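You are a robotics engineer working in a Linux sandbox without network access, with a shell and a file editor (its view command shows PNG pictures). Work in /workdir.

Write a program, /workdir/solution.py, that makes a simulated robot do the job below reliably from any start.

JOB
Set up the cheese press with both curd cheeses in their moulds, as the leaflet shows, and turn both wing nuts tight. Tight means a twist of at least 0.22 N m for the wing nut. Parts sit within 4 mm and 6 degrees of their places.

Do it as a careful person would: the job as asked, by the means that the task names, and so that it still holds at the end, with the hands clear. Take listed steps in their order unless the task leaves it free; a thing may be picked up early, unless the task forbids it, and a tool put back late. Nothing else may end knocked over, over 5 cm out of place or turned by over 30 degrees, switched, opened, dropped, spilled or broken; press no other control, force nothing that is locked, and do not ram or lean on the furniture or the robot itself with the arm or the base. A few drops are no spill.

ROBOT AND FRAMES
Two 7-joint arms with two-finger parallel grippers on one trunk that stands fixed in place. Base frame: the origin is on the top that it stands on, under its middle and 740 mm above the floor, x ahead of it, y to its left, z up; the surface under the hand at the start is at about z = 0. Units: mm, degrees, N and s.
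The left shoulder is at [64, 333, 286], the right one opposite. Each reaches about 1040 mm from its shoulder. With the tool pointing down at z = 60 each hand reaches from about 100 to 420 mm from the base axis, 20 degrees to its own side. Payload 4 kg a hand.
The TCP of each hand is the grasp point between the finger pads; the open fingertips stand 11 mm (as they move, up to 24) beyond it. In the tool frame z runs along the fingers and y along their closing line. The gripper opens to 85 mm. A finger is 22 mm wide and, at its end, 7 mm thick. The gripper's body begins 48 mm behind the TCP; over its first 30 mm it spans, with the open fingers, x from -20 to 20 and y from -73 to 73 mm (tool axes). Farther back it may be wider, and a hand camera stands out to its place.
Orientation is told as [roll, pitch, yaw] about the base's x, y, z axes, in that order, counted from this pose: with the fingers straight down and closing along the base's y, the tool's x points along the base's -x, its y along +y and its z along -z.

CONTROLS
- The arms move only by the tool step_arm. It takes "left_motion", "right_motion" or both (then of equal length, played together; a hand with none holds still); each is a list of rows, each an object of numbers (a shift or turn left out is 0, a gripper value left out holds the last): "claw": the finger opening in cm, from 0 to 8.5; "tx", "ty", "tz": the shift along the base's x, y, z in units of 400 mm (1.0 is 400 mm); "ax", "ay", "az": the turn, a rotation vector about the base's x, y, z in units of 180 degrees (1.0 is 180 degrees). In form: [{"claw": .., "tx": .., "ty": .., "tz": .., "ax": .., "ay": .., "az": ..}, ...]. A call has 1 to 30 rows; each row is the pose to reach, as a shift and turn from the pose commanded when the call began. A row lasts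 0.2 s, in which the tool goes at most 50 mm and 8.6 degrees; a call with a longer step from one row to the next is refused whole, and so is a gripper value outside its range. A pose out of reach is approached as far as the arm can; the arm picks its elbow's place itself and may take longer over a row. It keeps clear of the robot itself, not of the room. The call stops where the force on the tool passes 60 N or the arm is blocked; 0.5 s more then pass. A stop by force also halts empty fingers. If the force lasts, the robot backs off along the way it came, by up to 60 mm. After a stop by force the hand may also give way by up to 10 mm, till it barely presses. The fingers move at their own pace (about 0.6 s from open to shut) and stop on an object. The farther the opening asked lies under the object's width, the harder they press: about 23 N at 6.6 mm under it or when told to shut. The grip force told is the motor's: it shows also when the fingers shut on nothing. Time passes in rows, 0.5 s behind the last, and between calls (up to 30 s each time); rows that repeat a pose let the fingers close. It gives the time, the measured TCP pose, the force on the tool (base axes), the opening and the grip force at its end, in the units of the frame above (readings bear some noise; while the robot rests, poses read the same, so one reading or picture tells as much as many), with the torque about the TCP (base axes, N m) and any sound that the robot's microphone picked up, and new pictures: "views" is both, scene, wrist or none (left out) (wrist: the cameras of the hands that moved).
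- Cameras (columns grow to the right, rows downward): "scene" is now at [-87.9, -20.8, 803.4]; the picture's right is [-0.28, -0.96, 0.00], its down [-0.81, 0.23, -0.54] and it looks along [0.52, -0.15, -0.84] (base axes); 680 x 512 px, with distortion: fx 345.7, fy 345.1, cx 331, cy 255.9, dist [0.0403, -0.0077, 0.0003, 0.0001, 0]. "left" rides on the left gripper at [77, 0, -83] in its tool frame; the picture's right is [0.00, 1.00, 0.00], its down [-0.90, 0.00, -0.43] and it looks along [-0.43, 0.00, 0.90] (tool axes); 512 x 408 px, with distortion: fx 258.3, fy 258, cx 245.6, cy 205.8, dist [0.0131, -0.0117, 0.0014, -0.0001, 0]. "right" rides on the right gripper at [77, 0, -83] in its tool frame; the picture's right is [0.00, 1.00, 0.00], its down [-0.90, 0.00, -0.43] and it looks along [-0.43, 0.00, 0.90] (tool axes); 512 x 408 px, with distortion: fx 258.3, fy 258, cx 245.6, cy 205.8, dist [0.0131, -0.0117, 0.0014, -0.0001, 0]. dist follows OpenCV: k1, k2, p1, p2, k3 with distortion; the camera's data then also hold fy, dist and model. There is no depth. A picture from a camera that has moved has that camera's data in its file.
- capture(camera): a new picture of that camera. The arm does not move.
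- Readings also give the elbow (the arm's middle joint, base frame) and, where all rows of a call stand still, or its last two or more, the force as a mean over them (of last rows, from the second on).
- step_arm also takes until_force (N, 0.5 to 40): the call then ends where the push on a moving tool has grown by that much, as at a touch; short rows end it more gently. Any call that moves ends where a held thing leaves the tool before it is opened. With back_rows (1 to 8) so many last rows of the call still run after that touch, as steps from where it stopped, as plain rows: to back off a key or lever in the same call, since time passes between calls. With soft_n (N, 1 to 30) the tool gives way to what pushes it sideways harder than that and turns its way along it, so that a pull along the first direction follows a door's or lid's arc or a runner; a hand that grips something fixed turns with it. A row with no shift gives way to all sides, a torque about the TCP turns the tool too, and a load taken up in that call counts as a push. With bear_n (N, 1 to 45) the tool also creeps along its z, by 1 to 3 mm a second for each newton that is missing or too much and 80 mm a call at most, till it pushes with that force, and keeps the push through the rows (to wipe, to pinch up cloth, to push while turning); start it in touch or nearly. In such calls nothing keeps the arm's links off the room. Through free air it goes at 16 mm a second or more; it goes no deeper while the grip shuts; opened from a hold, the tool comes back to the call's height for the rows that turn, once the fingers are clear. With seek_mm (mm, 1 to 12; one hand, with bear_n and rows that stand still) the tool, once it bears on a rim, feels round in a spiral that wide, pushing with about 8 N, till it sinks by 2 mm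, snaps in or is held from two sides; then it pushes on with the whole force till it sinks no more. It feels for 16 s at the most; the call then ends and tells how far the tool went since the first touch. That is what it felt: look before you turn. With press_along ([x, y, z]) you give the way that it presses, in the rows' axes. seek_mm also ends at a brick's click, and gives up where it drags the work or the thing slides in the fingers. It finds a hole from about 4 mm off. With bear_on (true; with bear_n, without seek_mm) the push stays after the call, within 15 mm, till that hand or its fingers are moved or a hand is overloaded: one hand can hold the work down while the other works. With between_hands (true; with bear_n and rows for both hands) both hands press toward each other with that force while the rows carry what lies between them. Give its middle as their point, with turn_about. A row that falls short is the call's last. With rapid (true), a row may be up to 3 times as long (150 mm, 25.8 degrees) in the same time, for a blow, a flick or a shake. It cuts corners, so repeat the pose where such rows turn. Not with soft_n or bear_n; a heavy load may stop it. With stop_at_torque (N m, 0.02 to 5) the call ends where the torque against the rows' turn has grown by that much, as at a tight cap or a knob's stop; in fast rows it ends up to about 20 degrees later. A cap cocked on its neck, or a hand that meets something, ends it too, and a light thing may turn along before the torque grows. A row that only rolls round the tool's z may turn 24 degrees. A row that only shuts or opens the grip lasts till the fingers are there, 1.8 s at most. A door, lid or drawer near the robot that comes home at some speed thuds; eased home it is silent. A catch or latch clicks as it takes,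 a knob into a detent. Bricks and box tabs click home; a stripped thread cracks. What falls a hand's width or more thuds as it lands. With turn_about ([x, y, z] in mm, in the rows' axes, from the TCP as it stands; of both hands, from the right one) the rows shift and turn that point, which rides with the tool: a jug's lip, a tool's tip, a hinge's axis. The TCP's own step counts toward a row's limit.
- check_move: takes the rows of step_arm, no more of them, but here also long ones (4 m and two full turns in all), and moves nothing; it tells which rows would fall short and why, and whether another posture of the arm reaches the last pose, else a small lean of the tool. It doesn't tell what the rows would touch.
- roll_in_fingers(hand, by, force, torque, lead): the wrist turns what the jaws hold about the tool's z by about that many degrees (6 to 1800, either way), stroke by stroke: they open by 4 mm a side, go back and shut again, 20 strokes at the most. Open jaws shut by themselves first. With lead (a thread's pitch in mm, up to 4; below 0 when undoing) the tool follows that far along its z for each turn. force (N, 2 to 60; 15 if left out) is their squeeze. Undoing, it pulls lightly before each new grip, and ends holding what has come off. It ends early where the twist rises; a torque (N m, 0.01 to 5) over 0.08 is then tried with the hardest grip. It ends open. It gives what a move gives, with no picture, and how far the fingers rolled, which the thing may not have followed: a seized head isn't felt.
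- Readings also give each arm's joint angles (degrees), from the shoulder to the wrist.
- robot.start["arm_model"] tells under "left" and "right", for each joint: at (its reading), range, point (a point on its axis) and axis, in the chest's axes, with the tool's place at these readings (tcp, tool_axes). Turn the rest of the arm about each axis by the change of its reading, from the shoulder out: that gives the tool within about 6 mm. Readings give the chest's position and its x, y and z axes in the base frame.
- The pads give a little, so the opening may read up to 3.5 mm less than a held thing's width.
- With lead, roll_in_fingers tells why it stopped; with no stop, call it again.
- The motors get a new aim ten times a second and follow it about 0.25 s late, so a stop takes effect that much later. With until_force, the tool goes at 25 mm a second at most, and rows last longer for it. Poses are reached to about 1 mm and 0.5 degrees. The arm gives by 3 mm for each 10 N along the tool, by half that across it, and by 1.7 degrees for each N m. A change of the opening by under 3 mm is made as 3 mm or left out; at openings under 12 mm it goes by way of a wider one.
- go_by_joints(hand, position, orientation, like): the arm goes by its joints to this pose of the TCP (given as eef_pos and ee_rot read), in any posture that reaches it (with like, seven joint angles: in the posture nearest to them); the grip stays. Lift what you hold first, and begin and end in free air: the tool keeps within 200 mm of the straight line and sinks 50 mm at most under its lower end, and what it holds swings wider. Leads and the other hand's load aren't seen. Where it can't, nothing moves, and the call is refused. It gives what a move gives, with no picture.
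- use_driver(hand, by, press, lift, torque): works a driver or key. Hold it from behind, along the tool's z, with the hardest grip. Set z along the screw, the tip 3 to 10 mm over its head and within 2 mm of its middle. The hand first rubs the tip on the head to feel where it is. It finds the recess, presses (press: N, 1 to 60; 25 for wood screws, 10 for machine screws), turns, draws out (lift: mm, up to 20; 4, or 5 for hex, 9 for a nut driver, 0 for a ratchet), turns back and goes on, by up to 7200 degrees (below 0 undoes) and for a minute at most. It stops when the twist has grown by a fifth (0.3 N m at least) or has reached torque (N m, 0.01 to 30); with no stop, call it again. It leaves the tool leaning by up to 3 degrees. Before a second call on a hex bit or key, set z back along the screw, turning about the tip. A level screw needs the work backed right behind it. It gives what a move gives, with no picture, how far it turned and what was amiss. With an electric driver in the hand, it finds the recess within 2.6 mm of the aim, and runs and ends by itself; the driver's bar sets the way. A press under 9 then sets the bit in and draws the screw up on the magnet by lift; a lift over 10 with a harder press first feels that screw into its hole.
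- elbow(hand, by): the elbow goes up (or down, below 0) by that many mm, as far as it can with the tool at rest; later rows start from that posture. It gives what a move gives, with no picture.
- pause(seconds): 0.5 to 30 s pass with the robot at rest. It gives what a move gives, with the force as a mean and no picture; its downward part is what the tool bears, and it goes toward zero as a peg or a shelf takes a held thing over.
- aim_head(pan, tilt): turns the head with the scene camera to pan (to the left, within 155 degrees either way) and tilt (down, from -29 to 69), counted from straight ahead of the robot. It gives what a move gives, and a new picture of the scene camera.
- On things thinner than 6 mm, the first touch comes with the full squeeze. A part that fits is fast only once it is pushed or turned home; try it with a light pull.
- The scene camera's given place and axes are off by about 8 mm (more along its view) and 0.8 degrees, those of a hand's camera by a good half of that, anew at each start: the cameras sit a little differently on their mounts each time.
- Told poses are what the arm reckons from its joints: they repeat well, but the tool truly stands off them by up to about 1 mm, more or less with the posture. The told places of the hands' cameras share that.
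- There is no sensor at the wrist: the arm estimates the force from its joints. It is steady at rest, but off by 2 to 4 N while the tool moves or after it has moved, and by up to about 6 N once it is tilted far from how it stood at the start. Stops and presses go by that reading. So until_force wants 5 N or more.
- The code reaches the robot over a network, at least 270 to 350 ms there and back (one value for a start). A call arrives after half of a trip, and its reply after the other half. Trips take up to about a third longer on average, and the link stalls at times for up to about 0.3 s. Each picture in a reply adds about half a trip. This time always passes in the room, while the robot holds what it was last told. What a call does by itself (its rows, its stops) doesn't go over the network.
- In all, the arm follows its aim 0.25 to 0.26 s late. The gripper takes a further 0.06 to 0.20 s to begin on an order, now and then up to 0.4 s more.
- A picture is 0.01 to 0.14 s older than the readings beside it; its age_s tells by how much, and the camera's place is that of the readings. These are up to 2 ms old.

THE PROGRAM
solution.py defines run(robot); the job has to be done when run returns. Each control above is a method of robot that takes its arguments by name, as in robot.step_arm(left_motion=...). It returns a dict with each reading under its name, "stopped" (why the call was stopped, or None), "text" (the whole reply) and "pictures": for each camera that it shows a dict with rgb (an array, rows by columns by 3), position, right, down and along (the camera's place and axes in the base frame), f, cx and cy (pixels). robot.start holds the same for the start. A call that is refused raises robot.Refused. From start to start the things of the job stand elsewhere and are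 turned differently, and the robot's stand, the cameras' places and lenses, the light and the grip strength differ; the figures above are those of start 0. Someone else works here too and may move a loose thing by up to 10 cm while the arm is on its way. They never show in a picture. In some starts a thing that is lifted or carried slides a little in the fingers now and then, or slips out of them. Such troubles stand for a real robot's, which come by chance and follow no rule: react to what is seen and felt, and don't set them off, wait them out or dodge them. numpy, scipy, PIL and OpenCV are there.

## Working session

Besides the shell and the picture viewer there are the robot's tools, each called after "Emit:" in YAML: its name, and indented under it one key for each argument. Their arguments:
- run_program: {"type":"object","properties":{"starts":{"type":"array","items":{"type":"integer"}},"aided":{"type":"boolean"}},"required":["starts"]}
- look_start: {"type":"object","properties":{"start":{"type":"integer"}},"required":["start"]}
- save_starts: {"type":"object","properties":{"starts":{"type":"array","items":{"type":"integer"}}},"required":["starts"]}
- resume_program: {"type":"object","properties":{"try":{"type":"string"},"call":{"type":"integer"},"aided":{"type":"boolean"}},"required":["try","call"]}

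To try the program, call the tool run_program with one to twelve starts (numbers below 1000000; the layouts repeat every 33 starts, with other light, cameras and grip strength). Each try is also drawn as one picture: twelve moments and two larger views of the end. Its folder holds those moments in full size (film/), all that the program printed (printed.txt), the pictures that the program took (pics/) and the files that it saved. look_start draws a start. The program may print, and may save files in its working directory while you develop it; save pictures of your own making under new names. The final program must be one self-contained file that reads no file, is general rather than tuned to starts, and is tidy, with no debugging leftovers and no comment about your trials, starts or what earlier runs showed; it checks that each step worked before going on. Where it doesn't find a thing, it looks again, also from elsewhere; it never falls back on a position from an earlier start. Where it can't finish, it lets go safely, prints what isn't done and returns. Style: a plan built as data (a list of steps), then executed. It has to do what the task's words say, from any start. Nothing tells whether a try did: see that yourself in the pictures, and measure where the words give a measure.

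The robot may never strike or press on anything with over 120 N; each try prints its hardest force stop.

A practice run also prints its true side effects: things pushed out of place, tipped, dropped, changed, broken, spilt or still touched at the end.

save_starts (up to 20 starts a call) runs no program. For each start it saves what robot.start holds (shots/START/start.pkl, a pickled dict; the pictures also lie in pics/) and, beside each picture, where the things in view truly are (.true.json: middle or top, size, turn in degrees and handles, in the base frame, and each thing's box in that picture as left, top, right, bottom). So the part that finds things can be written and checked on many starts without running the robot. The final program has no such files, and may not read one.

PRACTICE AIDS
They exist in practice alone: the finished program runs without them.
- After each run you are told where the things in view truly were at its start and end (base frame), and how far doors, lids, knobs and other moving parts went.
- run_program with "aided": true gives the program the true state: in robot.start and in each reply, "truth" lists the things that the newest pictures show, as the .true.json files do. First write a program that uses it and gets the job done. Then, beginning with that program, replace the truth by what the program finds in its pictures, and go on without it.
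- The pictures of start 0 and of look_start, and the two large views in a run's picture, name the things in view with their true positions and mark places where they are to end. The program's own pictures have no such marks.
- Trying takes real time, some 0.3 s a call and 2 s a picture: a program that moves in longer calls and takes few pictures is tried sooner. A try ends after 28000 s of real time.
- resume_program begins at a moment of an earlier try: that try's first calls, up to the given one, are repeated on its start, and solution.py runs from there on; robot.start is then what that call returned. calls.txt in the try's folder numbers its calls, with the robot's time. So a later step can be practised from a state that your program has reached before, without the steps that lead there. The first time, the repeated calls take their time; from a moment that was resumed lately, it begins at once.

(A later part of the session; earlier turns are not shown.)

```bash
cd /workdir; cat src/c_vision.py
```

```text
# ------------------------------------------------------------------ measuring in pictures

class View:
    """A picture, the place of its camera, and the solids of the robot that may screen things."""

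    def __init__(self, picture, mount=np.eye(4), screens=()):
        self.told = shift(*picture["position"])
        self.told[:3, :3] = Rotation.from_matrix(
            np.transpose([picture["right"], picture["down"], picture["along"]])).as_matrix()
        self.pose, self.screens = self.told @ mount, list(screens)
        self.focal, self.centre = np.array([picture["f"], picture["fy"]]), np.array([picture["cx"], picture["cy"]])
        self.distortion = np.array(picture["dist"], float)
        self.rgb = cv2.GaussianBlur(np.asarray(picture["rgb"], np.float32), (0, 0), 0.6)

    @property
    def eye(self):
        return self.pose[:3, 3]

    def project(self, points, pose=None):
        """Pixels of points; those far outside the picture go to a place where nothing is sampled."""
        local = carry(inverse(self.pose) if pose is None else pose, points)
        x, y = np.moveaxis(local[..., :2] / np.maximum(local[..., 2:], 1e-3), -1, 0)
        k1, k2, p1, p2, k3 = self.distortion
        square = x * x + y * y
        swell = 1 + square * (k1 + square * (k2 + square * k3))
        pixels = np.stack([x * swell + 2 * p1 * x * y + p2 * (square + 2 * x * x),
                           y * swell + 2 * p2 * x * y + p1 * (square + 2 * y * y)], -1)
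        return np.where(square[..., None] < 2.8, pixels * self.focal + self.centre, -99.0)

    def frames(self, pixels, margin=3):
        return ((pixels > margin) & (pixels < np.array(self.rgb.shape[1::-1]) - 1 - margin)).all(-1)

    def shows(self, points, solids=()):
        """Whether the points lie in the picture with nothing known in front of them."""
        return self.frames(self.project(points)) & ~self.hidden(points, [*self.screens, *solids])

    def hidden(self, points, solids):
        hidden = np.zeros(len(points), bool)
        if solids and len(points):
            middle = points.mean(0)
            centres = np.array([solid.place[:3, 3] for solid in solids])
            way = np.linspace(self.eye, middle, 30)
            slack = length(centres[:, None] - way).min(1) - length(points - middle).max() - length(way[1] - way[0])
            for solid, spare in zip(solids, slack):
                if spare < solid.girth:
                    hidden |= solid.hides(points, self.eye)
        return hidden

    @staticmethod
    def sample(image, pixels):
        spots = pixels.reshape(-1, 2).astype(np.float32)
        sheet = np.resize(spots, (len(spots) // 1024 + 1, 1024, 2))
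        values = cv2.remap(image, sheet, None, cv2.INTER_LINEAR).reshape(-1, *image.shape[2:])
        return values[:len(spots)].reshape(*pixels.shape[:-1], *image.shape[2:])

    @cached_property
    def faint(self):
        """For each pixel, the slope below which an edge is lost in the grain."""
        grey = self.rgb.mean(2)
        grain = np.median(np.abs(cv2.Sobel(self.rgb, -1, 1, 0) / 8))
        return 0.6 + 2.2 * grain + 0.012 * cv2.blur(grey, (7, 7))

    @cached_property
    def ridges(self):
        """The direction of the edges as a doubled angle, of length one where they are clear."""
        across, down = (cv2.Sobel(self.rgb, -1, *order) / 8 for order in ((1, 0), (0, 1)))
        xx, yy, xy = (cv2.GaussianBlur(part.mean(2), (0, 0), 0.6) for part in (across ** 2, down ** 2, across * down))
        return np.dstack([xx - yy, 2 * xy]) / (xx + yy + (1.5 * self.faint) ** 2)[..., None]

    def clear_of(self, solids):
        """For each pixel, whether it is well clear of these solids and of the robot."""
        rows, columns = self.rgb.shape[:2]
        pixels = np.mgrid[2:rows:4, 2:columns:4][::-1].transpose(1, 2, 0)
        rays = np.c_[((pixels - self.centre) / self.focal).reshape(-1, 2), np.ones(pixels[..., 0].size)]
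        rays /= 1 + self.distortion[0] * np.sum(rays[:, :2] ** 2, 1)[:, None] * (1, 1, 0)
        hidden = self.hidden(carry(self.pose, 1500 * rays), self.screens + solids).reshape(pixels.shape[:2])
        return cv2.resize(ndimage.binary_dilation(hidden, iterations=2).astype(np.float32), (columns, rows)) < 0.5

    def balance(self, ground, solids=()):
        """Take colours against that of the table, which most of the given points show."""
        shown = ground[self.shows(ground, solids)]
        table = np.median(self.sample(self.rgb, self.project(shown)) if len(shown) > 20 else self.rgb.reshape(-1, 3), 0)
        red, green, blue = np.moveaxis((self.rgb + 2) / (table + 2), -1, 0)
        mean = (red + green + blue) / 3
        self.hues = np.dstack([np.log(mean), (red - green) / mean, (green - blue) / mean])

    def likeness(self, kind):
        """For each pixel, from 0 to 1, how much it looks like that kind of thing."""
        colour = LOOKS[kind].colour
        if colour is None:
            grey = length(cv2.GaussianBlur(self.hues[..., 1:], (0, 0), 2)) < 0.15
            return cv2.GaussianBlur(length(self.ridges) ** 2 * grey, (0, 0), 1.5)
        leeway = 0.055 + 0.22 * length(np.array(colour[1:]))
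        spread = np.array([0.4 if leeway > 0.08 else 0.3, leeway, leeway])
        return np.exp(-0.5 * length((self.hues - (np.log(colour[0]), *colour[1:])) / spread) ** 2)


class Outline:
    """The edges of a thing that a view should show."""

    def __init__(self, view, thing, others=()):
        self.view, self.thing = view, thing
        strokes = edges_of(thing.kind, carry(inverse(thing.pose), view.eye))
        middles = carry(thing.pose, strokes.mean(1))
        facing = ~view.hidden(middles, thing.solids)
        self.strokes = strokes[facing & view.shows(middles, solids_of(others))]
        self.points = self.strokes.mean(1)
        self.share = len(self.points) / max(facing.sum(), 1)

    def trace(self, poses):
        """Pixels, normals and lengths of the strokes, with the thing at these poses."""
        ends = self.view.project(np.einsum("...ij,nkj->...nki", poses[..., :3, :3], self.strokes)
                                 + poses[..., None, None, :3, 3])
        run = ends[..., 1, :] - ends[..., 0, :]
        return ends.mean(-2), unit(run[..., ::-1] * [1, -1]), np.minimum(length(run), 4.0)

    def match(self, poses):
        """How well the picture's edges follow the outline at each pose, up to 1."""
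        pixels, normals, lengths = self.trace(poses)
        x, y = np.moveaxis(normals, -1, 0)
        agreement = np.sum(self.view.sample(self.view.ridges, pixels) * np.stack([x * x - y * y, 2 * x * y], -1), -1)
        return np.sum(agreement * lengths, -1) / (lengths.sum(-1) + 10)

    def snap(self, pose, reach):
        """For each stroke the likeliest edge within reach: its pixel, the normal and a weight."""
        pixels, normals, lengths = self.trace(pose)
        offsets = np.arange(-reach - 1.0, reach + 1.01, 0.5)
        tangents = normals[:, ::-1] * [1, -1]
        spots = pixels[:, None] + offsets[:, None] * normals[:, None]
        profile = np.mean([self.view.sample(self.view.rgb, spots + side * tangents[:, None]) for side in (-1, 0, 1)], 0)
        slope = length(profile[:, 2:] - profile[:, :-2]) / np.sqrt(3)
        before, middle, after = slope[:, :-2], slope[:, 1:-1], slope[:, 2:]
        clear = middle ** 2 / (middle ** 2 + (1.5 * self.view.sample(self.view.faint, pixels)[:, None] + 1e-3) ** 2)
        merit = np.where((middle >= before) & (middle > after), clear * middle ** 0.3, 0)
        best = np.argmax(merit * np.exp(-(offsets[2:-2] / reach) ** 2 * 1.5), 1)
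        pick = np.arange(len(best)), best
        bend = np.minimum(before[pick] + after[pick] - 2 * middle[pick], -1e-6)
        found = offsets[2:-2][best] + np.clip(0.25 * (before[pick] - after[pick]) / bend, -0.25, 0.25)
        return pixels + found[:, None] * normals, normals, (merit[pick] > 0) * clear[pick] * np.sqrt(lengths / 4)


def adjust(outlines, place, spread, reaches=(3.0, 2.0, 1.5)):
    """The change, expected within `spread`, that lays outlines on the edges of their pictures.

    `place(change)` gives for each outline the poses of its camera and of its thing.
    """
    spread = np.array(spread, float)
    change = np.zeros(len(spread))

    def misses(change):
        return np.concatenate([
            np.sum((outline.view.project(outline.points, inverse(camera) @ pose) - pixels) * normals, 1)
            for outline, (camera, pose), (pixels, normals, _) in zip(outlines, place(change), edges)])

    for reach in reaches:
        edges = [outline.snap(outline.view.pose @ inverse(camera) @ pose, reach)
                 for outline, (camera, pose) in zip(outlines, place(change))]
        trust = np.concatenate([weights for _, _, weights in edges]) ** 2
        miss = misses(change)
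        rates = np.transpose([(misses(change + 0.01 * step) - miss) / 0.01 for step in np.eye(len(spread))])
        step = np.zeros(len(spread))
        for _ in range(8):
            weights = trust / (1 + ((miss + rates @ step) / (0.25 * reach)) ** 2) ** 2
            step = -np.linalg.solve(rates.T * weights @ rates + np.diag(0.5 / spread ** 2),
                                    rates.T * weights @ miss + 0.5 * change / spread ** 2)
        change = change + step
    return change


def spread_out(pose, reach, step, turns=(0,)):
    """Poses on a level grid round the given one."""
    steps = np.arange(-(reach // step), reach // step + 0.5) * step
    poses = np.array([nudged(pose, np.array([0, 0, 0, 0, 0, angle])) for angle in turns])
    poses = np.repeat(poses[:, None], len(steps) ** 2, 1)
    poses[..., :2, 3] += np.array(list(product(steps, steps)))
    return poses.reshape(-1, 4, 4)


def refine(view, things, others, spread, frame=None, reaches=(3.0, 2.0, 1.5)):
    """The common move that lays things on their edges; its spread is told in the axes of `frame`."""
    frame = things[0].pose if frame is None else frame
    outlines = [Outline(view, thing, [near for near in (*things, *others) if near is not thing]) for thing in things]

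    def move(change):
        return frame @ nudged(np.eye(4), change) @ inverse(frame)

    def place(change):
        return [(view.pose, move(change) @ thing.pose) for thing in things]

    return move(adjust(outlines, place, spread, reaches))


def fit(view, kind, guesses, others, reach, twist=3.0):
    """How well a thing's outline can follow the picture near one of the guesses, and its pose then."""
    def spun(pose):
        return kind not in ROUND or lean_of(pose) > 45

    def best_near(guess):
        poses = spread_out(guess, reach, max(reach / 9, 1), np.linspace(-twist, twist, 5) if spun(guess) else [0])
        if kind == "cheese" and not spun(guess):
            poses = np.array([bedded(Thing(kind, pose), others) for pose in poses])
        return best_of(guess, poses)

    def best_of(guess, poses):
        matches = Outline(view, Thing(kind, guess), others).match(poses)
        return matches.max(), poses[matches.argmax()]

    def polished(pose):
        spread = (3, 3, 0.3, 0.01, 0.01, 3 if spun(pose) else 0.01)
        if kind == "cheese" and not spun(pose):
            spread = (3, 3, 0.7, 1.5, 1.5, 0.01)
        return refine(view, [Thing(kind, pose)], others, spread, shift(*pose[:3, 3])) @ pose

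    poses = [polished(pose) for _, pose in sorted(map(best_near, guesses), key=first, reverse=True)[:3]]
    if kind in BARS:
        poses.append(polished(best_of(poses[0], poses[0] @ [shift(x) for x in np.arange(-100, 101, 1.25)])[1]))
    return max((best_of(pose, pose[None]) for pose in poses), key=first)


def attitudes(kind, place):
    """The ways in which a thing may lie at a place."""
    if kind == "wing nut":
        return [place @ turn(z=yaw) for yaw in range(0, 180, 30)]
    return [place]


def probes(kind):
    """Points that lie on the face of a thing, and points that lie round it."""
    long, wide, height = LOOKS[kind].face
    margin = 5 + wide / 20
    if not long:
        return [ring(radius, height)[:, 0][::max(1, int(radius / 9))] for radius in (0.33 * wide, 0.5 * wide + 12)]
    frame = LEAFLET_FACE @ shift(y=wide / 2) if kind == "leaflet" else shift(z=height)
    rims = [border(long + grow, wide + grow, 0)[:, 0] for grow in (-2 * margin, 2 * margin)]
    return [carry(frame, rim[::len(rim) // 24]) for rim in rims]


def spot(view, kind, area, clear):
    """The places at which the clear part of a picture suggests such a thing, with how strongly it does."""
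    long, wide, height = LOOKS[kind].face
    places = area.grid(2.5 + np.sqrt(max(long, wide) * wide) / 18)
    places = places[view.frames(view.project(places + (0, 0, height)))]
    if not len(places):
        return []
    sheet = np.dstack([view.likeness(kind) * clear, clear]).astype(np.float32)
    turns, rims = np.arange(-180, 1, 6) if long else [0], probes(kind)
    means = np.array([[view.sample(sheet, view.project(places[:, None] + carry(turn(z=yaw), rim))).mean(1)
                       for rim in rims] for yaw in turns])
    likeness, share = means[..., 0] / (means[..., 1] + 0.05), means[..., 1]
    scores = (likeness[:, 0] - likeness[:, 1]) * (share[:, 0] > 0.45) * (share[:, 1] > 0.3)
    best, spots = scores.max(0), []
    while best.max() > LOOKS[kind].hint and len(spots) < 6:
        index = best.argmax()
        spots.append((best[index], flat(*places[index, :2], turns[scores[:, index].argmax()])))
        best[length(places - places[index]) < 15 + 0.15 * max(long, 4 * wide)] = 0
    return spots


def beyond_doubt(kind, match):
    return match > LOOKS[kind].match + 0.13


def find(view, kinds, known, area):
    """The things of these kinds that a picture shows in an area, besides the known ones; the plain ones first."""
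    found = []
    for group in ([kind for kind in group if kind in kinds] for group in SEARCH_ORDER):
        others = known + [thing for thing in found if thing.sure]
        cover = solids_of(thing for thing in others if thing.kind != "board" or "wooden bar" in group)
        clear, fits = view.clear_of(cover) if group else None, []
        for kind in group:
            for _, place in spot(view, kind, area, clear):
                reach, twist = 9 + LOOKS[kind].face[1] / 12, 12 if kind == "wing nut" else 5
                match, pose = fit(view, kind, attitudes(kind, place), others, reach, twist)
                fits.append((match, Thing(kind, pose, length(pose[:3, 3] - view.eye), beyond_doubt(kind, match))))
        for match, thing in sorted(fits, key=first, reverse=True):
            share = Outline(view, thing, others).share
            trace("    candidate", thing.kind, thing.pose[:3, 3], match, share)
            if (match > LOOKS[thing.kind].match and share > (0.5 if thing.kind == "leaflet" else 0.7)
                    and not any(thing.overlaps(near) for near in known + found)):
                found.append(thing)
    return found


def find_mount(views, seen):
    """How a camera sits off its told place, from the poses of the base as several views gave them.

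    Returns that, the base's true pose, and how well each view then shows it.
    """
    start = flat(*seen[-1][:2, 3], yaw_of(seen[-1]))
    marks = np.array(list(product((-100, 100), (-50, 50), (20, 100))), float)

    def place(change):
        mount, base = nudged(np.eye(4), change[:6]), nudged(start, np.r_[change[6:8], 0, 0, 0, change[8]])
        return [(view.told @ mount, base) for view in views]

    def misses(change):
        return np.concatenate([(carry(inverse(camera) @ base, marks) - carry(inverse(view.pose) @ pose, marks)).ravel()
                               for (camera, base), view, pose in zip(place(change), views, seen)] + [0.1 * change[:6]])

    change = least_squares(misses, np.zeros(9), loss="soft_l1").x
    for _ in range(3):
        for view, (camera, base) in zip(views, place(change)):
            view.pose = camera
        outlines = [Outline(view, Thing("base", base)) for view in views]
        change = change + adjust(outlines, lambda more: place(change + more), (5, 5, 5, 1, 1, 0.1, 5, 5, 2))
    base = place(change)[0][1]
    return nudged(np.eye(4), change[:6]), base, [outline.match(base) for outline in outlines]
```

```bash
cd /workdir; cat src/d_arm.py src/e_motion.py
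```

```text
# ------------------------------------------------------------------ the robot's body

HANDS = ("left", "right")
DOWN = np.diag([-1.0, 1.0, -1.0, 1.0])
WIDE_OPEN = 85.0
CAMERA = shift(77, 0, -83) @ turn(y=-25.49) @ turn(z=90)
MAST = [disc(50, 0, 80), block((-100, 87), (-27, 27), (78, 104)), disc(25, 100, 122, -75),
        rod((0, 0, 100), (-165, 0, 770), 24), disc(110, 720, 900, -150)]


def other(hand):
    return HANDS[hand == "left"]


def tip_reach(opening):
    """How far the fingertips stand beyond the grasp point; they swing on 57 mm links."""
    return np.sqrt(57.15 ** 2 - (opening / 2 - 6) ** 2) - 33.0


@lru_cache(maxsize=256)
def hand_solids(opening):
    """Fingers, linkage, body and cameras in the tool frame."""
    tip, gap = tip_reach(opening), opening / 2
    solids = [block((-16, 16), (-28, 28), (-75, -48)), block((-20, 20), (-42, 42), (-102, -70)),
              disc(39, -205, -100), block((-59, -30), (-19, 19), (-123, -83)),
              block((62, 100), (-16, 16), (-118, -84)), block((35, 82), (-48, 48), (-176, -138))]
    for s in SIDES:
        knuckle = (0, s * (gap + 24), tip - 46)
        solids += [block((-11, 11), (s * gap, s * (gap + 7)), (tip - 6, tip)),
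                   block((-11, 11), (s * gap, s * (gap + 13)), (tip - 40, tip - 6)),
                   block((-16, 16), (s * (gap + 1), s * (gap + 30)), (tip - 54, tip - 41))]
        for start, end, half in (((0, s * (55 + 0.08 * opening), -66 - 0.3 * opening), knuckle, (15, 8)),
                                 ((0, s * 13, -78), (0, s * (gap + 8), tip - 48), (19.5, 7))):
            solids.append(Solid((*half, length(np.subtract(end, start)) / 2), along(start, end)))
    return solids


@lru_cache(maxsize=256)
def hand_skin(opening):
    return np.vstack([solid.skin(11 if solid.place[2, 3] > -40 else 19) for solid in hand_solids(opening)])


class Arm:
    """The kinematics of one arm; joint angles and poses come in batches."""

    LINK_RADII = np.array([52.0] * 6 + [47.0] * 6 + [43.0] * 3)

    def __init__(self, model, chest):
        self.limits = np.array(model["range"], float)
        self.rest = np.array(model["at"], float)
        self.points = carry(chest, np.array(model["point"], float))
        self.axes = unit(np.array(model["axis"], float) @ chest[:3, :3].T)
        self.tool = shift(*model["tcp"])
        self.tool[:3, :3] = Rotation.from_matrix(np.transpose(model["tool_axes"])).as_matrix()
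        self.tool = chest @ self.tool
        tool, points, axes = (value[0] for value in self.chain(np.zeros((1, 7))))
        self.signs = np.sign([axis[1 if joint % 2 else 2] for joint, axis in enumerate(axes)])
        self.upright = tool[:3, :3]
        self.shoulder = np.r_[points[0, :2], points[1, 2]]
        self.upper, self.fore, self.wrist = np.diff([*points[[1, 3, 5], 2], tool[2, 3]])
        self.column = [disc(52, 0, 200, *self.shoulder[:2]), disc(58, 200, 340, *self.shoulder[:2])]

    def chain(self, joints):
        """Tool poses, and a point on and the direction of each joint's axis."""
        angles = np.radians(joints - self.rest)
        spin, offset = np.tile(np.eye(3), (len(joints), 1, 1)), np.zeros((len(joints), 3))
        points, axes = [], []
        for angle, point, axis in zip(angles.T, self.points, self.axes):
            points.append(spin @ point + offset)
            axes.append(spin @ axis)
            spin = spin @ Rotation.from_rotvec(angle[:, None] * axis).as_matrix()
            offset = points[-1] - spin @ point
        moves = np.tile(np.eye(4), (len(joints), 1, 1))
        moves[:, :3, :3], moves[:, :3, 3] = spin, offset
        return moves @ self.tool, np.stack(points, 1), np.stack(axes, 1)

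    def pose(self, joints):
        return self.chain(np.array([joints], float))[0][0]

    def settle(self, joints, poses, rounds, keep_elbow=False):
        """The nearest joint angles that give the poses, and how far they miss."""
        for _ in range(rounds):
            tools, points, axes = self.chain(joints)
            spins = Rotation.from_matrix(poses[:, :3, :3] @ tools[:, :3, :3].transpose(0, 2, 1))
            miss = np.c_[poses[:, :3, 3] - tools[:, :3, 3], 200 * spins.as_rotvec()]
            rates = np.concatenate([np.cross(axes, tools[:, None, :3, 3] - points), 200 * axes], 2)
            if keep_elbow:
                rates[:, 2] = 0
            push = np.linalg.solve(rates.transpose(0, 2, 1) @ rates + 25 * np.eye(6), miss[..., None])
            joints = joints + np.clip(np.degrees(rates @ push)[..., 0], -20, 20)
        return joints, length(miss)

    def solve(self, poses, swivel=0.0):
        """Joint angles with the elbow up, and their room to the limits (negative: out of reach)."""
        wrists = poses[:, :3, 3] - self.wrist * poses[:, :3, 2] - self.shoulder
        cosine = (length(wrists) ** 2 - self.upper ** 2 - self.fore ** 2) / (2 * self.upper * self.fore)
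        bend = np.arccos(np.clip(cosine, -0.9, 0.995))
        roll = np.full(len(poses), np.radians(swivel))
        ahead, aside = self.fore * np.sin(bend) * np.cos(roll), self.fore * np.sin(bend) * np.sin(roll)
        up = self.upper + self.fore * np.cos(bend)
        lift = np.arccos(np.clip(wrists[:, 2] / np.hypot(ahead, up), -1, 1)) - np.arctan2(ahead, up)
        swing = np.arctan2(wrists[:, 1], wrists[:, 0]) - np.arctan2(aside, ahead * np.cos(lift) + up * np.sin(lift))
        forearm = Rotation.from_euler("ZYZ", np.c_[swing, lift, roll]) * Rotation.from_euler("y", bend[:, None])
        rest = forearm.inv().as_matrix() @ poses[:, :3, :3] @ self.upright.T
        side = np.where(rest[:, 0, 2] < 0, -1, 1)
        wrist = np.c_[np.arctan2(side * rest[:, 1, 2], side * rest[:, 0, 2]),
                      side * np.arccos(np.clip(rest[:, 2, 2], -1, 1)),
                      np.arctan2(side * rest[:, 2, 1], -side * rest[:, 2, 0])]
        joints = np.degrees(np.c_[swing, lift, roll, bend, wrist]) * self.signs
        joints, miss = self.settle(joints, poses, 6, keep_elbow=True)
        joints = (joints + 180) % 360 - 180
        return joints, np.where(miss < 0.5, self.room(joints), -1.0)

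    def room(self, joints):
        """Degrees left to the nearest joint limit; a stretched elbow counts as one."""
        spare = np.minimum(joints - self.limits[:, 0], self.limits[:, 1] - joints)
        spare[..., 3] = np.minimum(spare[..., 3], joints[..., 3] - 18)
        return spare.min(-1)

    def follow(self, joints, poses):
        """The joint angles through which the arm goes along the poses."""
        track = [np.array([joints], float)]
        for pose in poses:
            reached, miss = self.settle(track[-1], pose[None], 3)
            if miss[0] > 1.5:
                return None
            track.append(reached)
        return np.vstack(track[1:])

    def spheres(self, joints):
        """Tool poses, and the centres of spheres that cover upper arm, forearm and wrist."""
        tools, points, _ = self.chain(joints)
        flange = tools[:, :3, 3] - 215 * tools[:, :3, 2]
        links = ((points[:, 1], points[:, 3], np.linspace(0.3, 1, 6)),
                 (points[:, 3], points[:, 5], np.linspace(0.16, 1, 6)),
                 (points[:, 5], flange, np.linspace(0.33, 1, 3)))
        return tools, np.stack([a + (b - a) * part for a, b, parts in links for part in parts], 1)

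    def links(self, joints):
        """The arm at these joint angles as solids, without the hand."""
        tool, points, _ = (value[0] for value in self.chain(np.array([joints], float)))
        ends = [points[1], points[3], points[5], tool[:3, 3] - 215 * tool[:3, 2]]
        return [rod(a - 40 * unit(b - a), b + 40 * unit(b - a), radius)
                for a, b, radius in zip(ends, ends[1:], (54, 48, 43))]


# ------------------------------------------------------------------ planning and moving

LOOSE_TOP = 45.0
FOLDS = ((-5, 0, 100, 0, 85), (-25, 0, 95, 0, 110), (5, 0, 60, 0, 112))    # joints 2 to 6 of an arm that is drawn in


@dataclass
class Lane:
    """A way for the tool, with the posture at its first pose."""
    cost: float
    index: int
    joints: np.ndarray
    tools: np.ndarray


class Space:
    """What one arm has to keep clear of."""

    def __init__(self, arm, things, body):
        self.arm, self.things, self.body = arm, things, body

    def hand_gap(self, tools, opening, load=None):
        """Clearance of the hand, and of the points of its load, at each tool pose."""
        skin = hand_skin(round(opening))
        if load is not None:
            skin = np.vstack([skin, load])
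        points = skin @ tools[:, :3, :3].transpose(0, 2, 1) + tools[:, None, :3, 3]
        radii = np.where(skin[:, 2] < -15, 4.0, 0.0)
        return np.minimum(clearance(points, radii, self.things),
                          clearance(points, radii + 3, self.body + self.arm.column))

    def arm_gap(self, joints):
        """Clearance of the arm's links, also between the hand and the upper arm."""
        tools, centres = self.arm.spheres(joints)
        radii = Arm.LINK_RADII
        hand = np.stack([tools[:, :3, 3] - back * tools[:, :3, 2] for back in (0, 70, 140)], 1)
        return np.min([clearance(centres, radii + 6, self.things + self.body),
                       clearance(centres[:, 8:], radii[8:] + 6, self.arm.column),
                       length(hand[:, :, None] - centres[:, None, :6]).min((1, 2)) - 115,
                       (centres[..., 2] - radii).min(1)], 0)

    def gap(self, joints, opening, load=None):
        tools = self.arm.chain(joints)[0]
        lowest = tools[:, 2, 3] - 26
        if load is not None:
            lowest = np.minimum(lowest, (tools[:, 2, :3] @ load.T).min(1) + tools[:, 2, 3])
        return np.min([self.hand_gap(tools, opening, load), self.arm_gap(joints), lowest - LOOSE_TOP], 0)

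    def lanes(self, tools, opening, near, least=1.5):
        """The usable ones of several straight ways (ways, poses, 4, 4), the best first."""
        count, stops = tools.shape[:2]
        found = []
        for swivel in (0, 25, -25, 50, -50):
            joints, room = self.arm.solve(tools.reshape(-1, 4, 4), swivel)
            joints, room = joints.reshape(count, stops, 7), room.reshape(count, stops).min(1)
            steady = np.abs(np.diff(joints, axis=1)).max((1, 2), initial=0) < 50
            for index in np.flatnonzero((room > 3) & steady):
                hand_gap, arm_gap = self.hand_gap(tools[index], opening).min(), self.arm_gap(joints[index]).min()
                if hand_gap > least and arm_gap > 4:
                    cost = (4 * np.exp(-hand_gap / 7) + 3 * np.exp(-arm_gap / 15) + 3 * np.exp(-room[index] / 10)
                            + abs(swivel) / 80 + np.abs(joints[index, 0] - near).max() / 300)
                    found.append(Lane(cost, index, joints[index, 0], tools[index]))
            if found and min(lane.cost for lane in found) < 1.5:
                break
        return sorted(found, key=lambda lane: lane.cost)

    def raised(self, joints, height, nearest, farthest):
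        """The posture with the tool at least that high and the wrist within a ring round the shoulder."""
        pose = self.arm.pose(joints)
        pose[2, 3] = max(pose[2, 3], height)
        wrist = pose[:3, 3] - self.arm.wrist * pose[:3, 2] - self.arm.shoulder
        farthest = min(farthest, np.sqrt(max(680 ** 2 - wrist[2] ** 2, nearest ** 2)))
        radius = length(wrist[:2])
        pose[:2, 3] += wrist[:2] * (np.clip(radius, nearest, farthest) / radius - 1)
        reached, miss = self.arm.settle(joints[None], pose[None], 10, keep_elbow=True)
        return reached[0] if miss[0] < 1 and self.arm.room(reached)[0] > 1 else None

    def route(self, start, goal, opening, load=None):
        """The shortest clear chain of postures from start to goal, or None."""
        ends = self.gap(np.array([start, goal]), opening, load).min()
        margin = min(16.0, 0.7 * ends, ends - 2)
        marks = (start, (start + goal) / 2, goal)
        vias = [self.raised(joints, height, *ring) for joints, height, ring
                in product(marks, (0, 130, 210, 270, 350), ((250, 700), (300, 360), (450, 700), (560, 700)))]
        vias += [np.r_[joints[0], self.arm.signs[1:6] * fold, joints[6]] for joints, fold in product(marks, FOLDS)]
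        vias = np.unique(np.round([via for via in vias if via is not None], 1), axis=0)
        nodes = np.vstack([start, goal, vias[self.gap(vias, opening, load) >= margin]])
        steps = np.abs(nodes[:, None] - nodes)
        efforts = steps.max(2) + 0.3 * steps[..., :4].sum(2) + 15

        @lru_cache(maxsize=None)
        def clear(leg):
            return all(self.gap(between(*nodes[list(leg)], spacing), opening, load).min() >= margin for spacing in (9, 1.2))

        while True:
            onward, chain = dijkstra(efforts, indices=1, return_predecessors=True)[1], [0]
            if onward[0] < 0:
                return None
            while chain[-1] != 1:
                chain.append(onward[chain[-1]])
            blocked = next((leg for leg in zip(chain, chain[1:]) if not clear(leg)), None)
            if blocked is None:
                return nodes[chain[1:]]
            efforts[blocked] = efforts[blocked[::-1]] = np.inf


def between(start, goal, spacing):
    """Postures on the straight way through joint space; the wrist's joints may step wider."""
    span = np.max(np.abs(goal - start) * [1, 1, 1, 1, 0.6, 0.6, 0.25])
    return np.linspace(start, goal, int(span / spacing) + 2)[1:]


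def line(start, end, shift_step, turn_step=8.0):
    """Evenly spaced poses from behind start up to end."""
    change = difference(start, end)
    count = int(np.ceil(max(length(change[:3]) / shift_step, length(change[3:]) / turn_step, 1e-6)))
    return [nudged(start, change * (step + 1) / count) for step in range(count)]


class Body:
    """The robot's controls in terms of poses, with its latest readings.

    The told place of a hand's camera lies a little off the commanded pose, by an amount that
    changes with the posture; poses are kept in the camera's reckoning, in which things are measured.
    """

    def __init__(self, robot):
        self.robot, self.readings = robot, dict(robot.start)
        chest = shift(*robot.start["chest position"])
        chest[:3, :3] = np.transpose(robot.start["chest axes"])
        self.arms = {hand: Arm(robot.start["arm_model"][hand], chest) for hand in HANDS}
        self.mounts = {hand: np.eye(4) for hand in HANDS}
        self.offsets = {hand: np.eye(4) for hand in HANDS}
        self.looked_from = np.eye(4)
        self.commanded = {hand: self.reading(hand) for hand in HANDS}

    def call(self, control, **arguments):
        reply = getattr(self.robot, control)(**arguments)
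        self.readings.update(reply)
        return reply

    def reading(self, hand):
        pose = shift(*self.readings[hand + "_eef_pos"])
        pose[:3, :3] = Rotation.from_euler("xyz", self.readings[hand + "_ee_rot"], degrees=True).as_matrix()
        return pose @ DOWN

    def pose(self, hand):
        return self.offsets[hand] @ self.reading(hand)

    def aim(self, hand):
        return self.offsets[hand] @ self.commanded[hand]

    def joints(self, hand):
        return np.array(self.readings[hand + "_joint angles"], float)

    def opening(self, hand):
        return float(np.clip(self.readings[hand + "_width"], 0, WIDE_OPEN))

    def squeeze(self, hand):
        return self.readings[hand + "_grasp_force"]

    def force(self, hand):
        return np.array(self.readings[hand + "_ft_force"], float)

    def twist(self, hand):
        """The torque against a clockwise turn of a hand that points down."""
        return self.readings[hand + "_moment"][2]

    def solids(self, hand, joints=None):
        arm, joints = self.arms[hand], self.joints(hand) if joints is None else joints
        pose = arm.pose(joints)
        return arm.column + arm.links(joints) + [solid.moved(pose) for solid in hand_solids(round(self.opening(hand)))]

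    def overview(self):
        view = View(self.call("capture", camera="scene")["pictures"]["scene"])
        view.screens = self.solids("left") + self.solids("right") + MAST[:3]
        return view

    def look(self, hand):
        view = View(self.call("capture", camera=hand)["pictures"][hand], self.mounts[hand])
        view.tool = view.told @ inverse(CAMERA)
        share = 0.6 if length(difference(self.looked_from, view.tool)) < 70 else 1.0
        self.offsets[hand][:3, 3] += share * (view.tool - self.aim(hand))[:3, 3]
        self.looked_from = view.tool
        fingers = [solid for solid in hand_solids(round(self.opening(hand))) if solid.place[0, 3] < 30]
        view.screens = [solid.moved(view.tool) for solid in fingers] + self.solids(other(hand)) + MAST
        return view

    def play(self, hand, poses, openings=None, **options):
        """One call through the poses; a guarded one returns why it was stopped, if it was."""
        start, scale = self.aim(hand), np.repeat([400, 180], 3)
        rows = [dict(zip(("tx", "ty", "tz", "ax", "ay", "az"), (difference(start, pose) / scale).tolist()))
                for pose in poses]
        for row, opening in zip(rows, openings or ()):
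            row["claw"] = float(opening) / 10
        stopped = self.call("step_arm", **{hand + "_motion": rows}, **options)["stopped"]
        reached = poses[-1]
        if "bear_n" in options:
            reached = self.pose(hand)
        elif stopped:
            passed = [start] + [pose for a, b in zip([start, *poses], poses) for pose in line(a, b, 0.2, 0.3)]
            reached = min(passed, key=lambda pose: length(difference(pose, self.pose(hand))))
        self.commanded[hand] = inverse(self.offsets[hand]) @ reached
        if stopped and not options:
            raise Trouble(f"the {hand} arm was stopped: {stopped}")
        return stopped

    def glide(self, hand, *targets, step=30.0, opening=None, **options):
        """Take the tool along straight lines through the targets, by `step` a row on each."""
        poses = [self.aim(hand)]
        for target, stride in zip(targets, np.broadcast_to(step, len(targets))):
            poses += line(poses[-1], target, stride)
        for row in range(1, len(poses), 30):
            stopped = self.play(hand, poses[row:row + 30], None if opening is None else [opening], **options)
            if stopped:
                return stopped
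        return None

    def set_fingers(self, hand, opening):
        self.play(hand, [self.aim(hand)] * 3, [opening])

    def swing(self, hand, joints, splits=2):
        """Go straight through joint space; a way that the robot refuses is tried in halves."""
        pose = self.arms[hand].pose(joints)
        angles = Rotation.from_matrix((pose @ DOWN)[:3, :3]).as_euler("xyz", degrees=True)
        try:
            stopped = self.call("go_by_joints", hand=hand, position=pose[:3, 3].tolist(),
                                orientation=angles.tolist(), like=joints.tolist())["stopped"]
        except self.robot.Refused as refusal:
            if not splits:
                raise Trouble(f"the {hand} arm found no way: {refusal}") from None
            self.swing(hand, (self.joints(hand) + joints) / 2, splits - 1)
            self.swing(hand, joints, splits - 1)
            return
        self.commanded[hand] = self.reading(hand) if stopped else pose
        if stopped:
            raise Trouble(f"the {hand} arm was stopped: {stopped}")
```

```bash
cd /workdir; cat src/f_scene.py; sed -n 1,290p src/g_job.py
```

```text
# ------------------------------------------------------------------ what is known of the table

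@dataclass(frozen=True)
class Seat:
    """Where a kind of part belongs in the press."""
    host: str           # the part that guides it there
    span: float         # its distance from the middle of the press
    height: float       # of its foot over the table
    entry: float        # the height at which its foot meets the guide
    look: tuple         # from where it is lined up: behind the seat, aside of it and over the entry


SEATS = {
    "tray": Seat("base", 0, 24, 34, (0, 0, 55)),
    "mould": Seat("tray", RING_SPAN, 28, 42, (0, 0, 45)),
    "cheese": Seat("mould", RING_SPAN, 32, 76, (0, 0, 45)),
    "follower": Seat("mould", RING_SPAN, 66, 76, (0, 0, 45)),
    "wooden bar": Seat("base", 0, 93.5, POST_TOP, (0, 55, 12)),
    "spring": Seat("base", POST_SPAN, 109.5, POST_TOP, (12, 22, 12)),
    "red bar": Seat("base", 0, 133.5, POST_TOP, (0, 50, 12)),
    "wing nut": Seat("base", POST_SPAN, 153.5, POST_TOP, (12, 20, 12)),
}
NUT_HOME, THREAD_PITCH = 146.0, 1.25


class Scene:
    """The things on the table: those that lie loose and those of the press, by kind and side."""

    def __init__(self):
        self.loose, self.press, self.walls = [], {}, []
        self.area = Area(np.eye(4), (50, 1000), (-700, 700))
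        self.ground = Area(np.eye(4), (50, 600), (-350, 350)).grid(40)
        self.lost, self.refuted = {}, []

    @property
    def base(self):
        return self.press["base", 0]

    def things(self, *without):
        return [thing for thing in (*self.press.values(), *self.loose) if thing not in without]

    def loose_ones(self, kind):
        """The loose things of a kind; doubtful ones only if there is no other."""
        things = [thing for thing in self.loose if thing.kind == kind]
        return [thing for thing in things if thing.sure] or things

    def host(self, kind, side):
        return self.press.get((SEATS[kind].host, side)) or self.press[SEATS[kind].host, 0]

    def seat(self, kind, side):
        seat, host = SEATS[kind], self.host(kind, side)
        pose = host.pose if host.kind == "mould" else host.pose @ shift(side * seat.span)
        return flat(*pose[:2, 3], yaw_of(pose), seat.height)

    def set_leaflet(self, leaflet):
        """The leaflet stands before the wall, and everything else lies in front of it or beside it."""
        self.walls = [block((-1000, 1000), (120, 300), (0, 900), leaflet.pose)]
        self.area = Area(leaflet.pose, (-650, 650), (-640, 120))
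        ground = self.area.grid(40)
        self.ground = ground[leaflet.solids[1].distance(ground) > 10]

    def move_press(self, move):
        for part in self.press.values():
            part.pose = move @ part.pose

    def lose(self, thing):
        self.loose.remove(thing)
        if thing.sure:
            self.lost[thing.kind] = thing.pose[:3, 3]
        else:
            self.refuted.append(thing)

    def overlook(self, view):
        """Find the leaflet and the base in a picture of the whole table; tells whether both are known."""
        view.balance(self.ground)
        if not self.loose:
            self.loose = find(view, ["leaflet"], [], self.area)[:1]
        if self.loose:
            self.loose[0].sure = True
            self.set_leaflet(self.loose[0])
            self.press = {("base", 0): Thing("base", base.pose) for base in find(view, ["base"], self.loose, self.area)[:1]}
        return bool(self.press)

    def sight(self, view, thing, reach):
        """Measure a loose thing afresh; tells whether it is about where it was thought to be."""
        others = [near for near in self.things(thing) if near.sure]
        match, pose = fit(view, thing.kind, [thing.pose], others, reach, 12 if thing.kind == "wing nut" else 3)
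        trace("  sight", thing.kind, match, difference(thing.pose, pose)[:3], lean_of(pose))
        if match < 0.85 * LOOKS[thing.kind].match:
            return False
        thing.pose, thing.range = pose, length(pose[:3, 3] - view.eye)
        thing.sure = thing.sure or beyond_doubt(thing.kind, match)
        return True

    def survey(self, view, held=None):
        """Check the loose things that a picture shows well, and seek in it those that are missing."""
        view.balance(self.ground, solids_of(self.things()))
        for thing in list(self.loose):
            distance = length(thing.pose[:3, 3] - view.eye)
            if distance < max(0.9 * thing.range, 300) and Outline(view, thing, self.things(thing)).share > 0.6:
                if thing.kind == "leaflet":
                    self.sight(view, thing, 24)
                    self.set_leaflet(thing)
                elif not self.sight(view, thing, 9):
                    self.lose(thing)
        found = [thing for thing in find(view, self.missing(held), [known for known in self.things() if known.sure], self.area)
                 if thing.sure or not any(thing.kind == old.kind and thing.overlaps(old) for old in self.refuted)]
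        self.loose = [old for old in self.loose if not any(thing.overlaps(old) for thing in found)] + found
        self.loose = [thing for thing in self.loose if thing.sure or thing.kind in self.missing(held)]

    def missing(self, held=None):
        kinds = [thing.kind for thing in self.things() + [held] if thing and thing.sure]
        return [kind for kind, looks in LOOKS.items() if kinds.count(kind) < looks.count]

    def sight_press(self, view, host=None):
        """Measure the press, then the part that is to guide the next one; tells whether it is there."""
        base, others = self.base, self.things(self.base)
        outline, moves = Outline(view, base, others), []
        poses = spread_out(base.pose, 7, 1, (-1, 0, 1))
        for start in (base.pose, poses[outline.match(poses).argmax()]):
            pose = refine(view, [Thing("base", start)], others, (2, 2, 0.5, 0.02, 0.02, 1)) @ start
            moves.append((outline.match(pose) - 0.06 * len(moves), pose @ inverse(base.pose)))
        match, move = max(moves, key=first)
        trace("  press", match, outline.share, difference(base.pose, move @ base.pose))
        if match < 0.4:
            return False
        self.move_press(move)
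        if host not in (None, base):
            host.pose = refine(view, [host], self.things(host), (1, 1, 0.1, 0.01, 0.01, 0.5)) @ host.pose
        return True

    def seek_press(self, view):
        """Find the press where it may have been moved to."""
        view.balance(self.ground, solids_of(self.loose))
        bare = len(self.press) == 1
        around = Area(shift(*self.base.pose[:2, 3]), (-150, 150), (-150, 150))
        options = []
        for _, place in spot(view, "base", around, view.clear_of(solids_of(self.loose))):
            match, pose = fit(view, "base", [place], self.loose, 18, 5)
            options.append((match, pose @ turn(z=180 * round(yaw_of(inverse(pose) @ self.base.pose) / 180))))
        match, pose = max(options, key=first, default=(0, None))
        trace("  seek press", match)
        if match > (0.45 if bare else 0.35):
            self.move_press(pose @ inverse(self.base.pose))
        return self.sight_press(view)


def sight_held(view, part, grasp):
    """Measure how a part sits in the fingers; tells how well the picture shows it there."""
    part.pose = view.tool @ inverse(grasp.pose)
    pinch = view.tool @ shift(z=tip_reach(grasp.grip.width) - 6)
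    poses = np.array([pinch @ shift(x, y, z) @ turn(y=pitch) @ inverse(pinch) @ part.pose for x in range(-10, 11)
                      for y in (-1, 0, 1) for z in (-2, 0, 2, 4, 6, 8) for pitch in (-8, -4, 0, 4, 8)])
    outline, options = Outline(view, part), []
    spread = (2, 1, 1.5, 1, 1 if part.kind == "wing nut" else 3, 0.01 if part.kind in ROUND else 1)
    for start in (part.pose, poses[outline.match(poses).argmax()]):
        pose = refine(view, [Thing(part.kind, start)], [], spread, pinch, (5, 3, 2, 1.5)) @ start
        options.append((outline.match(pose) - 0.05 * len(options), pose))
    match, part.pose = max(options, key=first)
    trace("  held", part.kind, [option[0] for option in options], difference(inverse(grasp.pose), inverse(view.tool) @ part.pose))
    grasp.pose = inverse(part.pose) @ view.tool
    return match


# ------------------------------------------------------------------ ways to take and set parts

PITCHES = (0, 15, 30, 45)
NUT_GRIP, NUT_OPENING = GRIPS["wing nut"][0], 60.0
STROKE = (-15.0, 180.0)
TIGHT = 0.6     # N m as read: well over what is asked, since the reading is coarse


@dataclass
class Grasp:
    grip: Grip
    pose: np.ndarray    # of the tool, in the part's frame
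    toll: float


def grasps(kind):
    """The ways to hold a part, the best liked first; a pitched hand leans away from its camera."""
    options = []
    for grip, pitch in product(GRIPS[kind], PITCHES):
        lean = np.radians(pitch)
        tips = shift(5 - 11 * np.cos(lean) if pitch else 0, 0, grip.tips + 11 * np.sin(lean))
        pose = flat(*grip.spot) @ tips @ turn(y=pitch) @ DOWN @ shift(z=-tip_reach(grip.width))
        options.append(Grasp(grip, pose, grip.toll + pitch / 15))
    return sorted(options, key=lambda grasp: grasp.toll)


def turns_of(kind):
    return [turn(z=angle) for angle in (ANY_TURN if kind in ROUND else HALF_TURNS)]


def facing(kind, pose, wanted):
    """Of the turns in which a part at this pose looks the same, the one nearest to the wanted pose."""
    angle = yaw_of(inverse(pose) @ wanted)
    return pose @ turn(z=angle if kind in ROUND else 180 * round(angle / 180))


def way_down(tool):
    """The pose from which to look at a part, one just over it, and the grasp."""
    over = shift(z=25) @ tool
    return over @ shift(z=55 / tool[2, 2]), over, tool


@dataclass
class Transfer:
    """A way to take a part: to its seat, or first to a stop on the table."""
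    cost: float
    part: Thing
    hand: str
    grasp: Grasp
    lane: Lane
    stop: np.ndarray = None


class Planner:
    """Chooses hands, grasps and ways."""

    def __init__(self, body, scene):
        self.body, self.scene = body, scene

    @cached_property
    def rests(self):
        """For each arm a folded posture, turned outward as far as the wall allows."""
        rests = {}
        for hand, side in zip(HANDS, (1, -1)):
            arm = self.body.arms[hand]
            joints = arm.signs * [(side * swing, *FOLDS[0], 0) for swing in (85, 100, 70, 120, 140, 160, 50)]
            rests[hand] = joints[np.argmax(Space(arm, self.scene.walls, MAST).gap(joints, WIDE_OPEN))]
        return rests

    def space(self, hand, *without, rested=True):
        """The room of one arm, with the other arm at rest or as it stands."""
        idle = other(hand)
        return Space(self.body.arms[hand], solids_of(self.scene.things(*without)) + self.scene.walls,
                     MAST + self.body.solids(idle, self.rests[idle] if rested else None))

    def lanes(self, hand, ways, opening, *without, least=1.5):
        return self.space(hand, *without).lanes(np.array(ways), opening, self.body.joints(hand), least)

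    def table_lanes(self, hand, part, pose, grasp):
        """Ways down to a part that lies, or is to lie, at a pose."""
        ways = [way_down(tool) for spin in turns_of(part.kind) for tool in [pose @ spin @ grasp.pose] if tool[2, 2] < -0.45]
        return self.lanes(hand, ways, grasp.grip.width + 18, part) if ways else []

    def seat_lanes(self, hand, kind, side, grasp):
        """Ways down to a seat: a pose over the posts, the one to look from, the entry and the lowest."""
        seat, ways = SEATS[kind], []
        back, aside, over = seat.look
        for angle, way in product(ANY_TURN if side else HALF_TURNS, SIDES if aside else (0,)):
            entry = self.scene.seat(kind, side) @ flat(0, 0, angle, seat.entry - seat.height)
            places = (shift(back, way * aside, POST_TOP + 12 - seat.entry), shift(back, way * aside, over), np.eye(4),
                      shift(z=2 - grasp.grip.tips if kind == "cheese" else seat.height - seat.entry))
            ways.append([entry @ place @ grasp.pose for place in places])
        return self.lanes(hand, ways, grasp.grip.width + 10) if grasp.grip.firm else []

    def nut_tool(self, side, yaw, tips):
        """The tool upright over a post, with its shut fingertips at a height."""
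        place = self.scene.seat("wing nut", side)
        return flat(*place[:2, 3], yaw, tips + tip_reach(NUT_GRIP.width)) @ DOWN

    def nut_lanes(self, hand, side):
        """Ways through a whole stroke at a nut, from a pose over its beginning."""
        ways = [[self.nut_tool(side, yaw, 200) @ turn(z=STROKE[0])]
                + [self.nut_tool(side, yaw, NUT_HOME + 4) @ turn(z=roll) for roll in np.linspace(*STROKE, 6)]
                for yaw in ANY_TURN]
        return self.lanes(hand, ways, NUT_OPENING, self.scene.press["wing nut", side])

    def transfer(self, part, pose, side, working):
        """The best way to take a part from a pose straight to its seat, or None."""
        options = []
        for grasp, hand in product(grasps(part.kind), HANDS):
            if grasp.grip.firm and all(option.cost > 2 + grasp.toll for option in options):
                picks = self.table_lanes(hand, part, pose, grasp)
                seats = picks and self.seat_lanes(hand, part.kind, side, grasp)
                if seats:
                    cost = picks[0].cost + seats[0].cost + grasp.toll + 0.4 * (hand != working)
                    options.append(Transfer(cost, part, hand, grasp, picks[0]))
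        return min(options, key=lambda option: option.cost, default=None)

    def free_places(self, part, near):
        """Poses in the middle of the table with room round a part, the nearest to a point first."""
        middle = Area(self.scene.area.frame, (-450, 451), (-500, -90))
        places = [flat(*point[:2], yaw) for point in middle.grid(50)
                  for yaw in ((0,) if part.kind in ROUND else (0, 45, 90, 135))]
        solids = solids_of(self.scene.things(part)) + MAST + [solid for arm in self.body.arms.values() for solid in arm.column]
        gaps = clearance(np.array([carry(place, part_skin(part.kind)) for place in places]), 0, solids, 60)
        order = np.argsort([length(place[:2, 3] - near[:2]) - 6 * gap for place, gap in zip(places, gaps)])
        return [places[index] for index in order if gaps[index] > 20]

    def relay(self, part, side):
        """A way to take a part to a free place from which it can go to its seat, or None."""
        picks = [Transfer(lanes[0].cost + grasp.toll, part, hand, grasp, lanes[0])
                 for grasp, hand in product(grasps(part.kind), HANDS)
                 for lanes in [self.table_lanes(hand, part, part.pose, grasp)] if lanes]
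        picks, options = sorted(picks, key=lambda pick: pick.cost)[:4], []
        for place in self.free_places(part, self.scene.base.pose[:3, 3])[:60] if picks else ():
            for pick in picks:
                drops = self.table_lanes(pick.hand, part, place, pick.grasp)
                if drops:
                    onward = self.transfer(part, place, side, pick.hand)
                    if onward:
                        options.append(replace(pick, cost=pick.cost + drops[0].cost + onward.cost, stop=place))
                    break
            if len(options) == 4:
                break
        return min(options, key=lambda option: option.cost, default=None)

    def vantage(self, hand, weights, height):
        """How much of the weighted table the best place for a hand's camera shows, and its lane."""
        tools = np.array([flat(*point[:2], yaw, height) @ DOWN for point in self.scene.area.grid(110)
                          for yaw in range(0, 360, 45)])
        tools = tools[self.body.arms[hand].solve(tools)[1] > 3]
        cameras = np.linalg.inv(tools @ CAMERA)
        x, y, depth = np.moveaxis(self.scene.ground @ cameras[:, :3, :3].transpose(0, 2, 1) + cameras[:, None, :3, 3], -1, 0)
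        near = np.exp(-(np.hypot(np.hypot(x, y), depth) / (1.35 * height + 130)) ** 6)
        gains = ((np.abs(x) < 0.8 * depth) & (y > -0.65 * depth) & (y < 0.12 * depth)) * near @ weights
        best = np.argsort(-gains)[:40]
        options = [(gains[best[lane.index]] / (1 + lane.cost / 3), lane)
                   for lane in self.lanes(hand, tools[best, None], WIDE_OPEN, least=20)]
        return max(options, key=first, default=(0, None))


# ------------------------------------------------------------------ the job

class Job:
    """The steps of the work; each raises Trouble where its check fails, and can then be tried again."""

    def __init__(self, robot):
        self.body, self.scene = Body(robot), Scene()
        self.planner = Planner(self.body, self.scene)
        self.hand, self.held, self.grasp = HANDS[0], None, None
        self.unseen, self.misses = None, 0

    # -------------------------------------------------------------- going about

    def travel(self, hand, joints):
        body = self.body
        load = carry(inverse(self.grasp.pose), part_skin(self.held.kind)) if self.held else None
        route = self.planner.space(hand, rested=False).route(body.joints(hand), joints, body.opening(hand), load)
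        if route is None:
            raise Trouble(f"the {hand} arm has no clear way")
        for posture in route:
            body.swing(hand, posture)

    def rest(self, hand):
        posture = np.r_[self.planner.rests[hand][:6], self.body.joints(hand)[6]]
        if np.abs(self.body.joints(hand) - posture).max() > 10:
            self.travel(hand, posture)

    def use(self, hand):
        """Make this the working hand."""
        self.rest(other(hand))
        self.hand = hand

    def rise(self, height):
        """Take the working hand up to a height, or as near to it as the arm reaches."""
        body, hand = self.body, self.hand
        poses = line(body.aim(hand), shift(z=max(0, height - body.aim(hand)[2, 3])) @ body.aim(hand), 10)
        while poses and body.arms[hand].follow(body.joints(hand), poses) is None:
            poses.pop()
        if poses:
            body.glide(hand, poses[-1], step=15)

    # -------------------------------------------------------------- looking

    def look(self):
        """A picture by the working hand; what it holds is measured in it."""
        view = self.body.look(self.hand)
        if self.held:
            if not self.grips() or sight_held(view, self.held, self.grasp) < 0.2:
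                raise Trouble(f"the {self.held.kind} is not in the fingers as it should be")
            view.screens += self.held.solids
        return view

    def grips(self):
        """Whether the fingers are stopped by the part."""
        width = self.grasp.grip.width
        return max(1.0, width - 4.5) < self.body.opening(self.hand) < width + 3 and self.body.squeeze(self.hand) > 1.2

    def survey(self, view):
        self.scene.survey(view, self.held)
        ground = self.scene.ground
        shown = view.shows(ground + (0, 0, 5), solids_of(self.scene.things()))
        doubt = np.where(shown, np.clip((length(ground - view.eye) / 600) ** 6, 0.03, 0.8), 0.6)
        self.unseen = self.unseen * np.where(view.frames(view.project(ground), 30), doubt, 1)

    def find_press(self):
        """Find the leaflet and the base with the head's camera, from elsewhere if need be."""
        body = self.body
        pan, tilt = body.readings["head pan, tilt"]
        if not self.scene.overlook(body.overview()):
            for hand in HANDS:
                pose, shoulder = body.aim(hand), body.arms[hand].shoulder
                inward = (shoulder - pose[:3, 3]) * (1 - 330 / length((shoulder - pose[:3, 3])[:2]))
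                body.glide(hand, shift(z=380 - pose[2, 3]) @ pose, shift(*inward[:2], 380 - pose[2, 3]) @ pose)
            for aside in (0, 35, -35):
                body.call("aim_head", pan=pan + aside, tilt=tilt)
                if self.scene.overlook(body.overview()):
                    break
            else:
                raise Trouble("the leaflet and the base of the press are not to be seen")
        self.unseen = np.ones(len(self.scene.ground))

    def calibrate(self, hand):
        """Find how a hand's camera truly sits, from views of the base all round."""
        body, scene, views, seen = self.body, self.scene, [], []
        self.use(hand)
        sense = -1 if body.joints(hand)[6] > 0 else 1
        for roll, distance, aside in ((-135, 290, 30), (-45, 350, -30), (45, 290, 30), (135, 350, -30)):
            middle = shift(*scene.base.pose[:2, 3], 60)
            axis = unit(np.cross((0, 0, 1), body.arms[hand].shoulder - middle[:3, 3]))
            for lean in PITCHES:
                ways = [[middle @ turn(*lean * axis) @ turn(z=yaw) @ shift(-20, aside, distance - 125) @ DOWN]
                        for yaw in range(0, 360, 10)]
                lanes = [lane for lane in self.planner.lanes(hand, ways, WIDE_OPEN, least=20)
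                         if abs(lane.joints[6] - sense * roll) < 20]
                if lanes:
                    self.travel(hand, lanes[0].joints)
                    views.append(body.look(hand))
                    seen.append(self.base_in(views[-1], 16 if seen else 40))
                    break
        mount, base, matches = find_mount(views, seen)
        trace("calibrated", hand, difference(np.eye(4), mount), matches)
        if len(views) < 3 or min(matches) < 0.4:
            raise Trouble(f"the pictures of the {hand} hand do not agree")
        body.mounts[hand], scene.base.pose = mount, base
        for view in views:
            self.survey(view)

    def base_in(self, view, reach):
        """The pose at which the bare base appears in the picture of a camera that may sit a little off."""
        scene = self.scene
        _, pose = fit(view, "base", [scene.base.pose], scene.loose, reach)
        pose = refine(view, [Thing("base", pose)], scene.loose, (5, 5, 10, 1, 1, 1), reaches=(8, 6, 4, 3, 2)) @ pose
        if Outline(view, Thing("base", pose), scene.loose).match(pose) < 0.45:
            self.rise(330)
            scene.seek_press(self.body.look(self.hand))
            raise Trouble("the base is not where it was")
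        scene.base.pose = flat(*pose[:2, 3], yaw_of(pose))
        return pose

    def explore(self, enough, looks):
        """Look at what has been seen least, till there is enough."""
        for _ in range(looks):
            if enough():
                return
            if self.unseen.sum() < 8:
                self.unseen, self.misses = np.ones_like(self.unseen), self.misses + 1
            height = 220 if self.misses % 2 else 290
```

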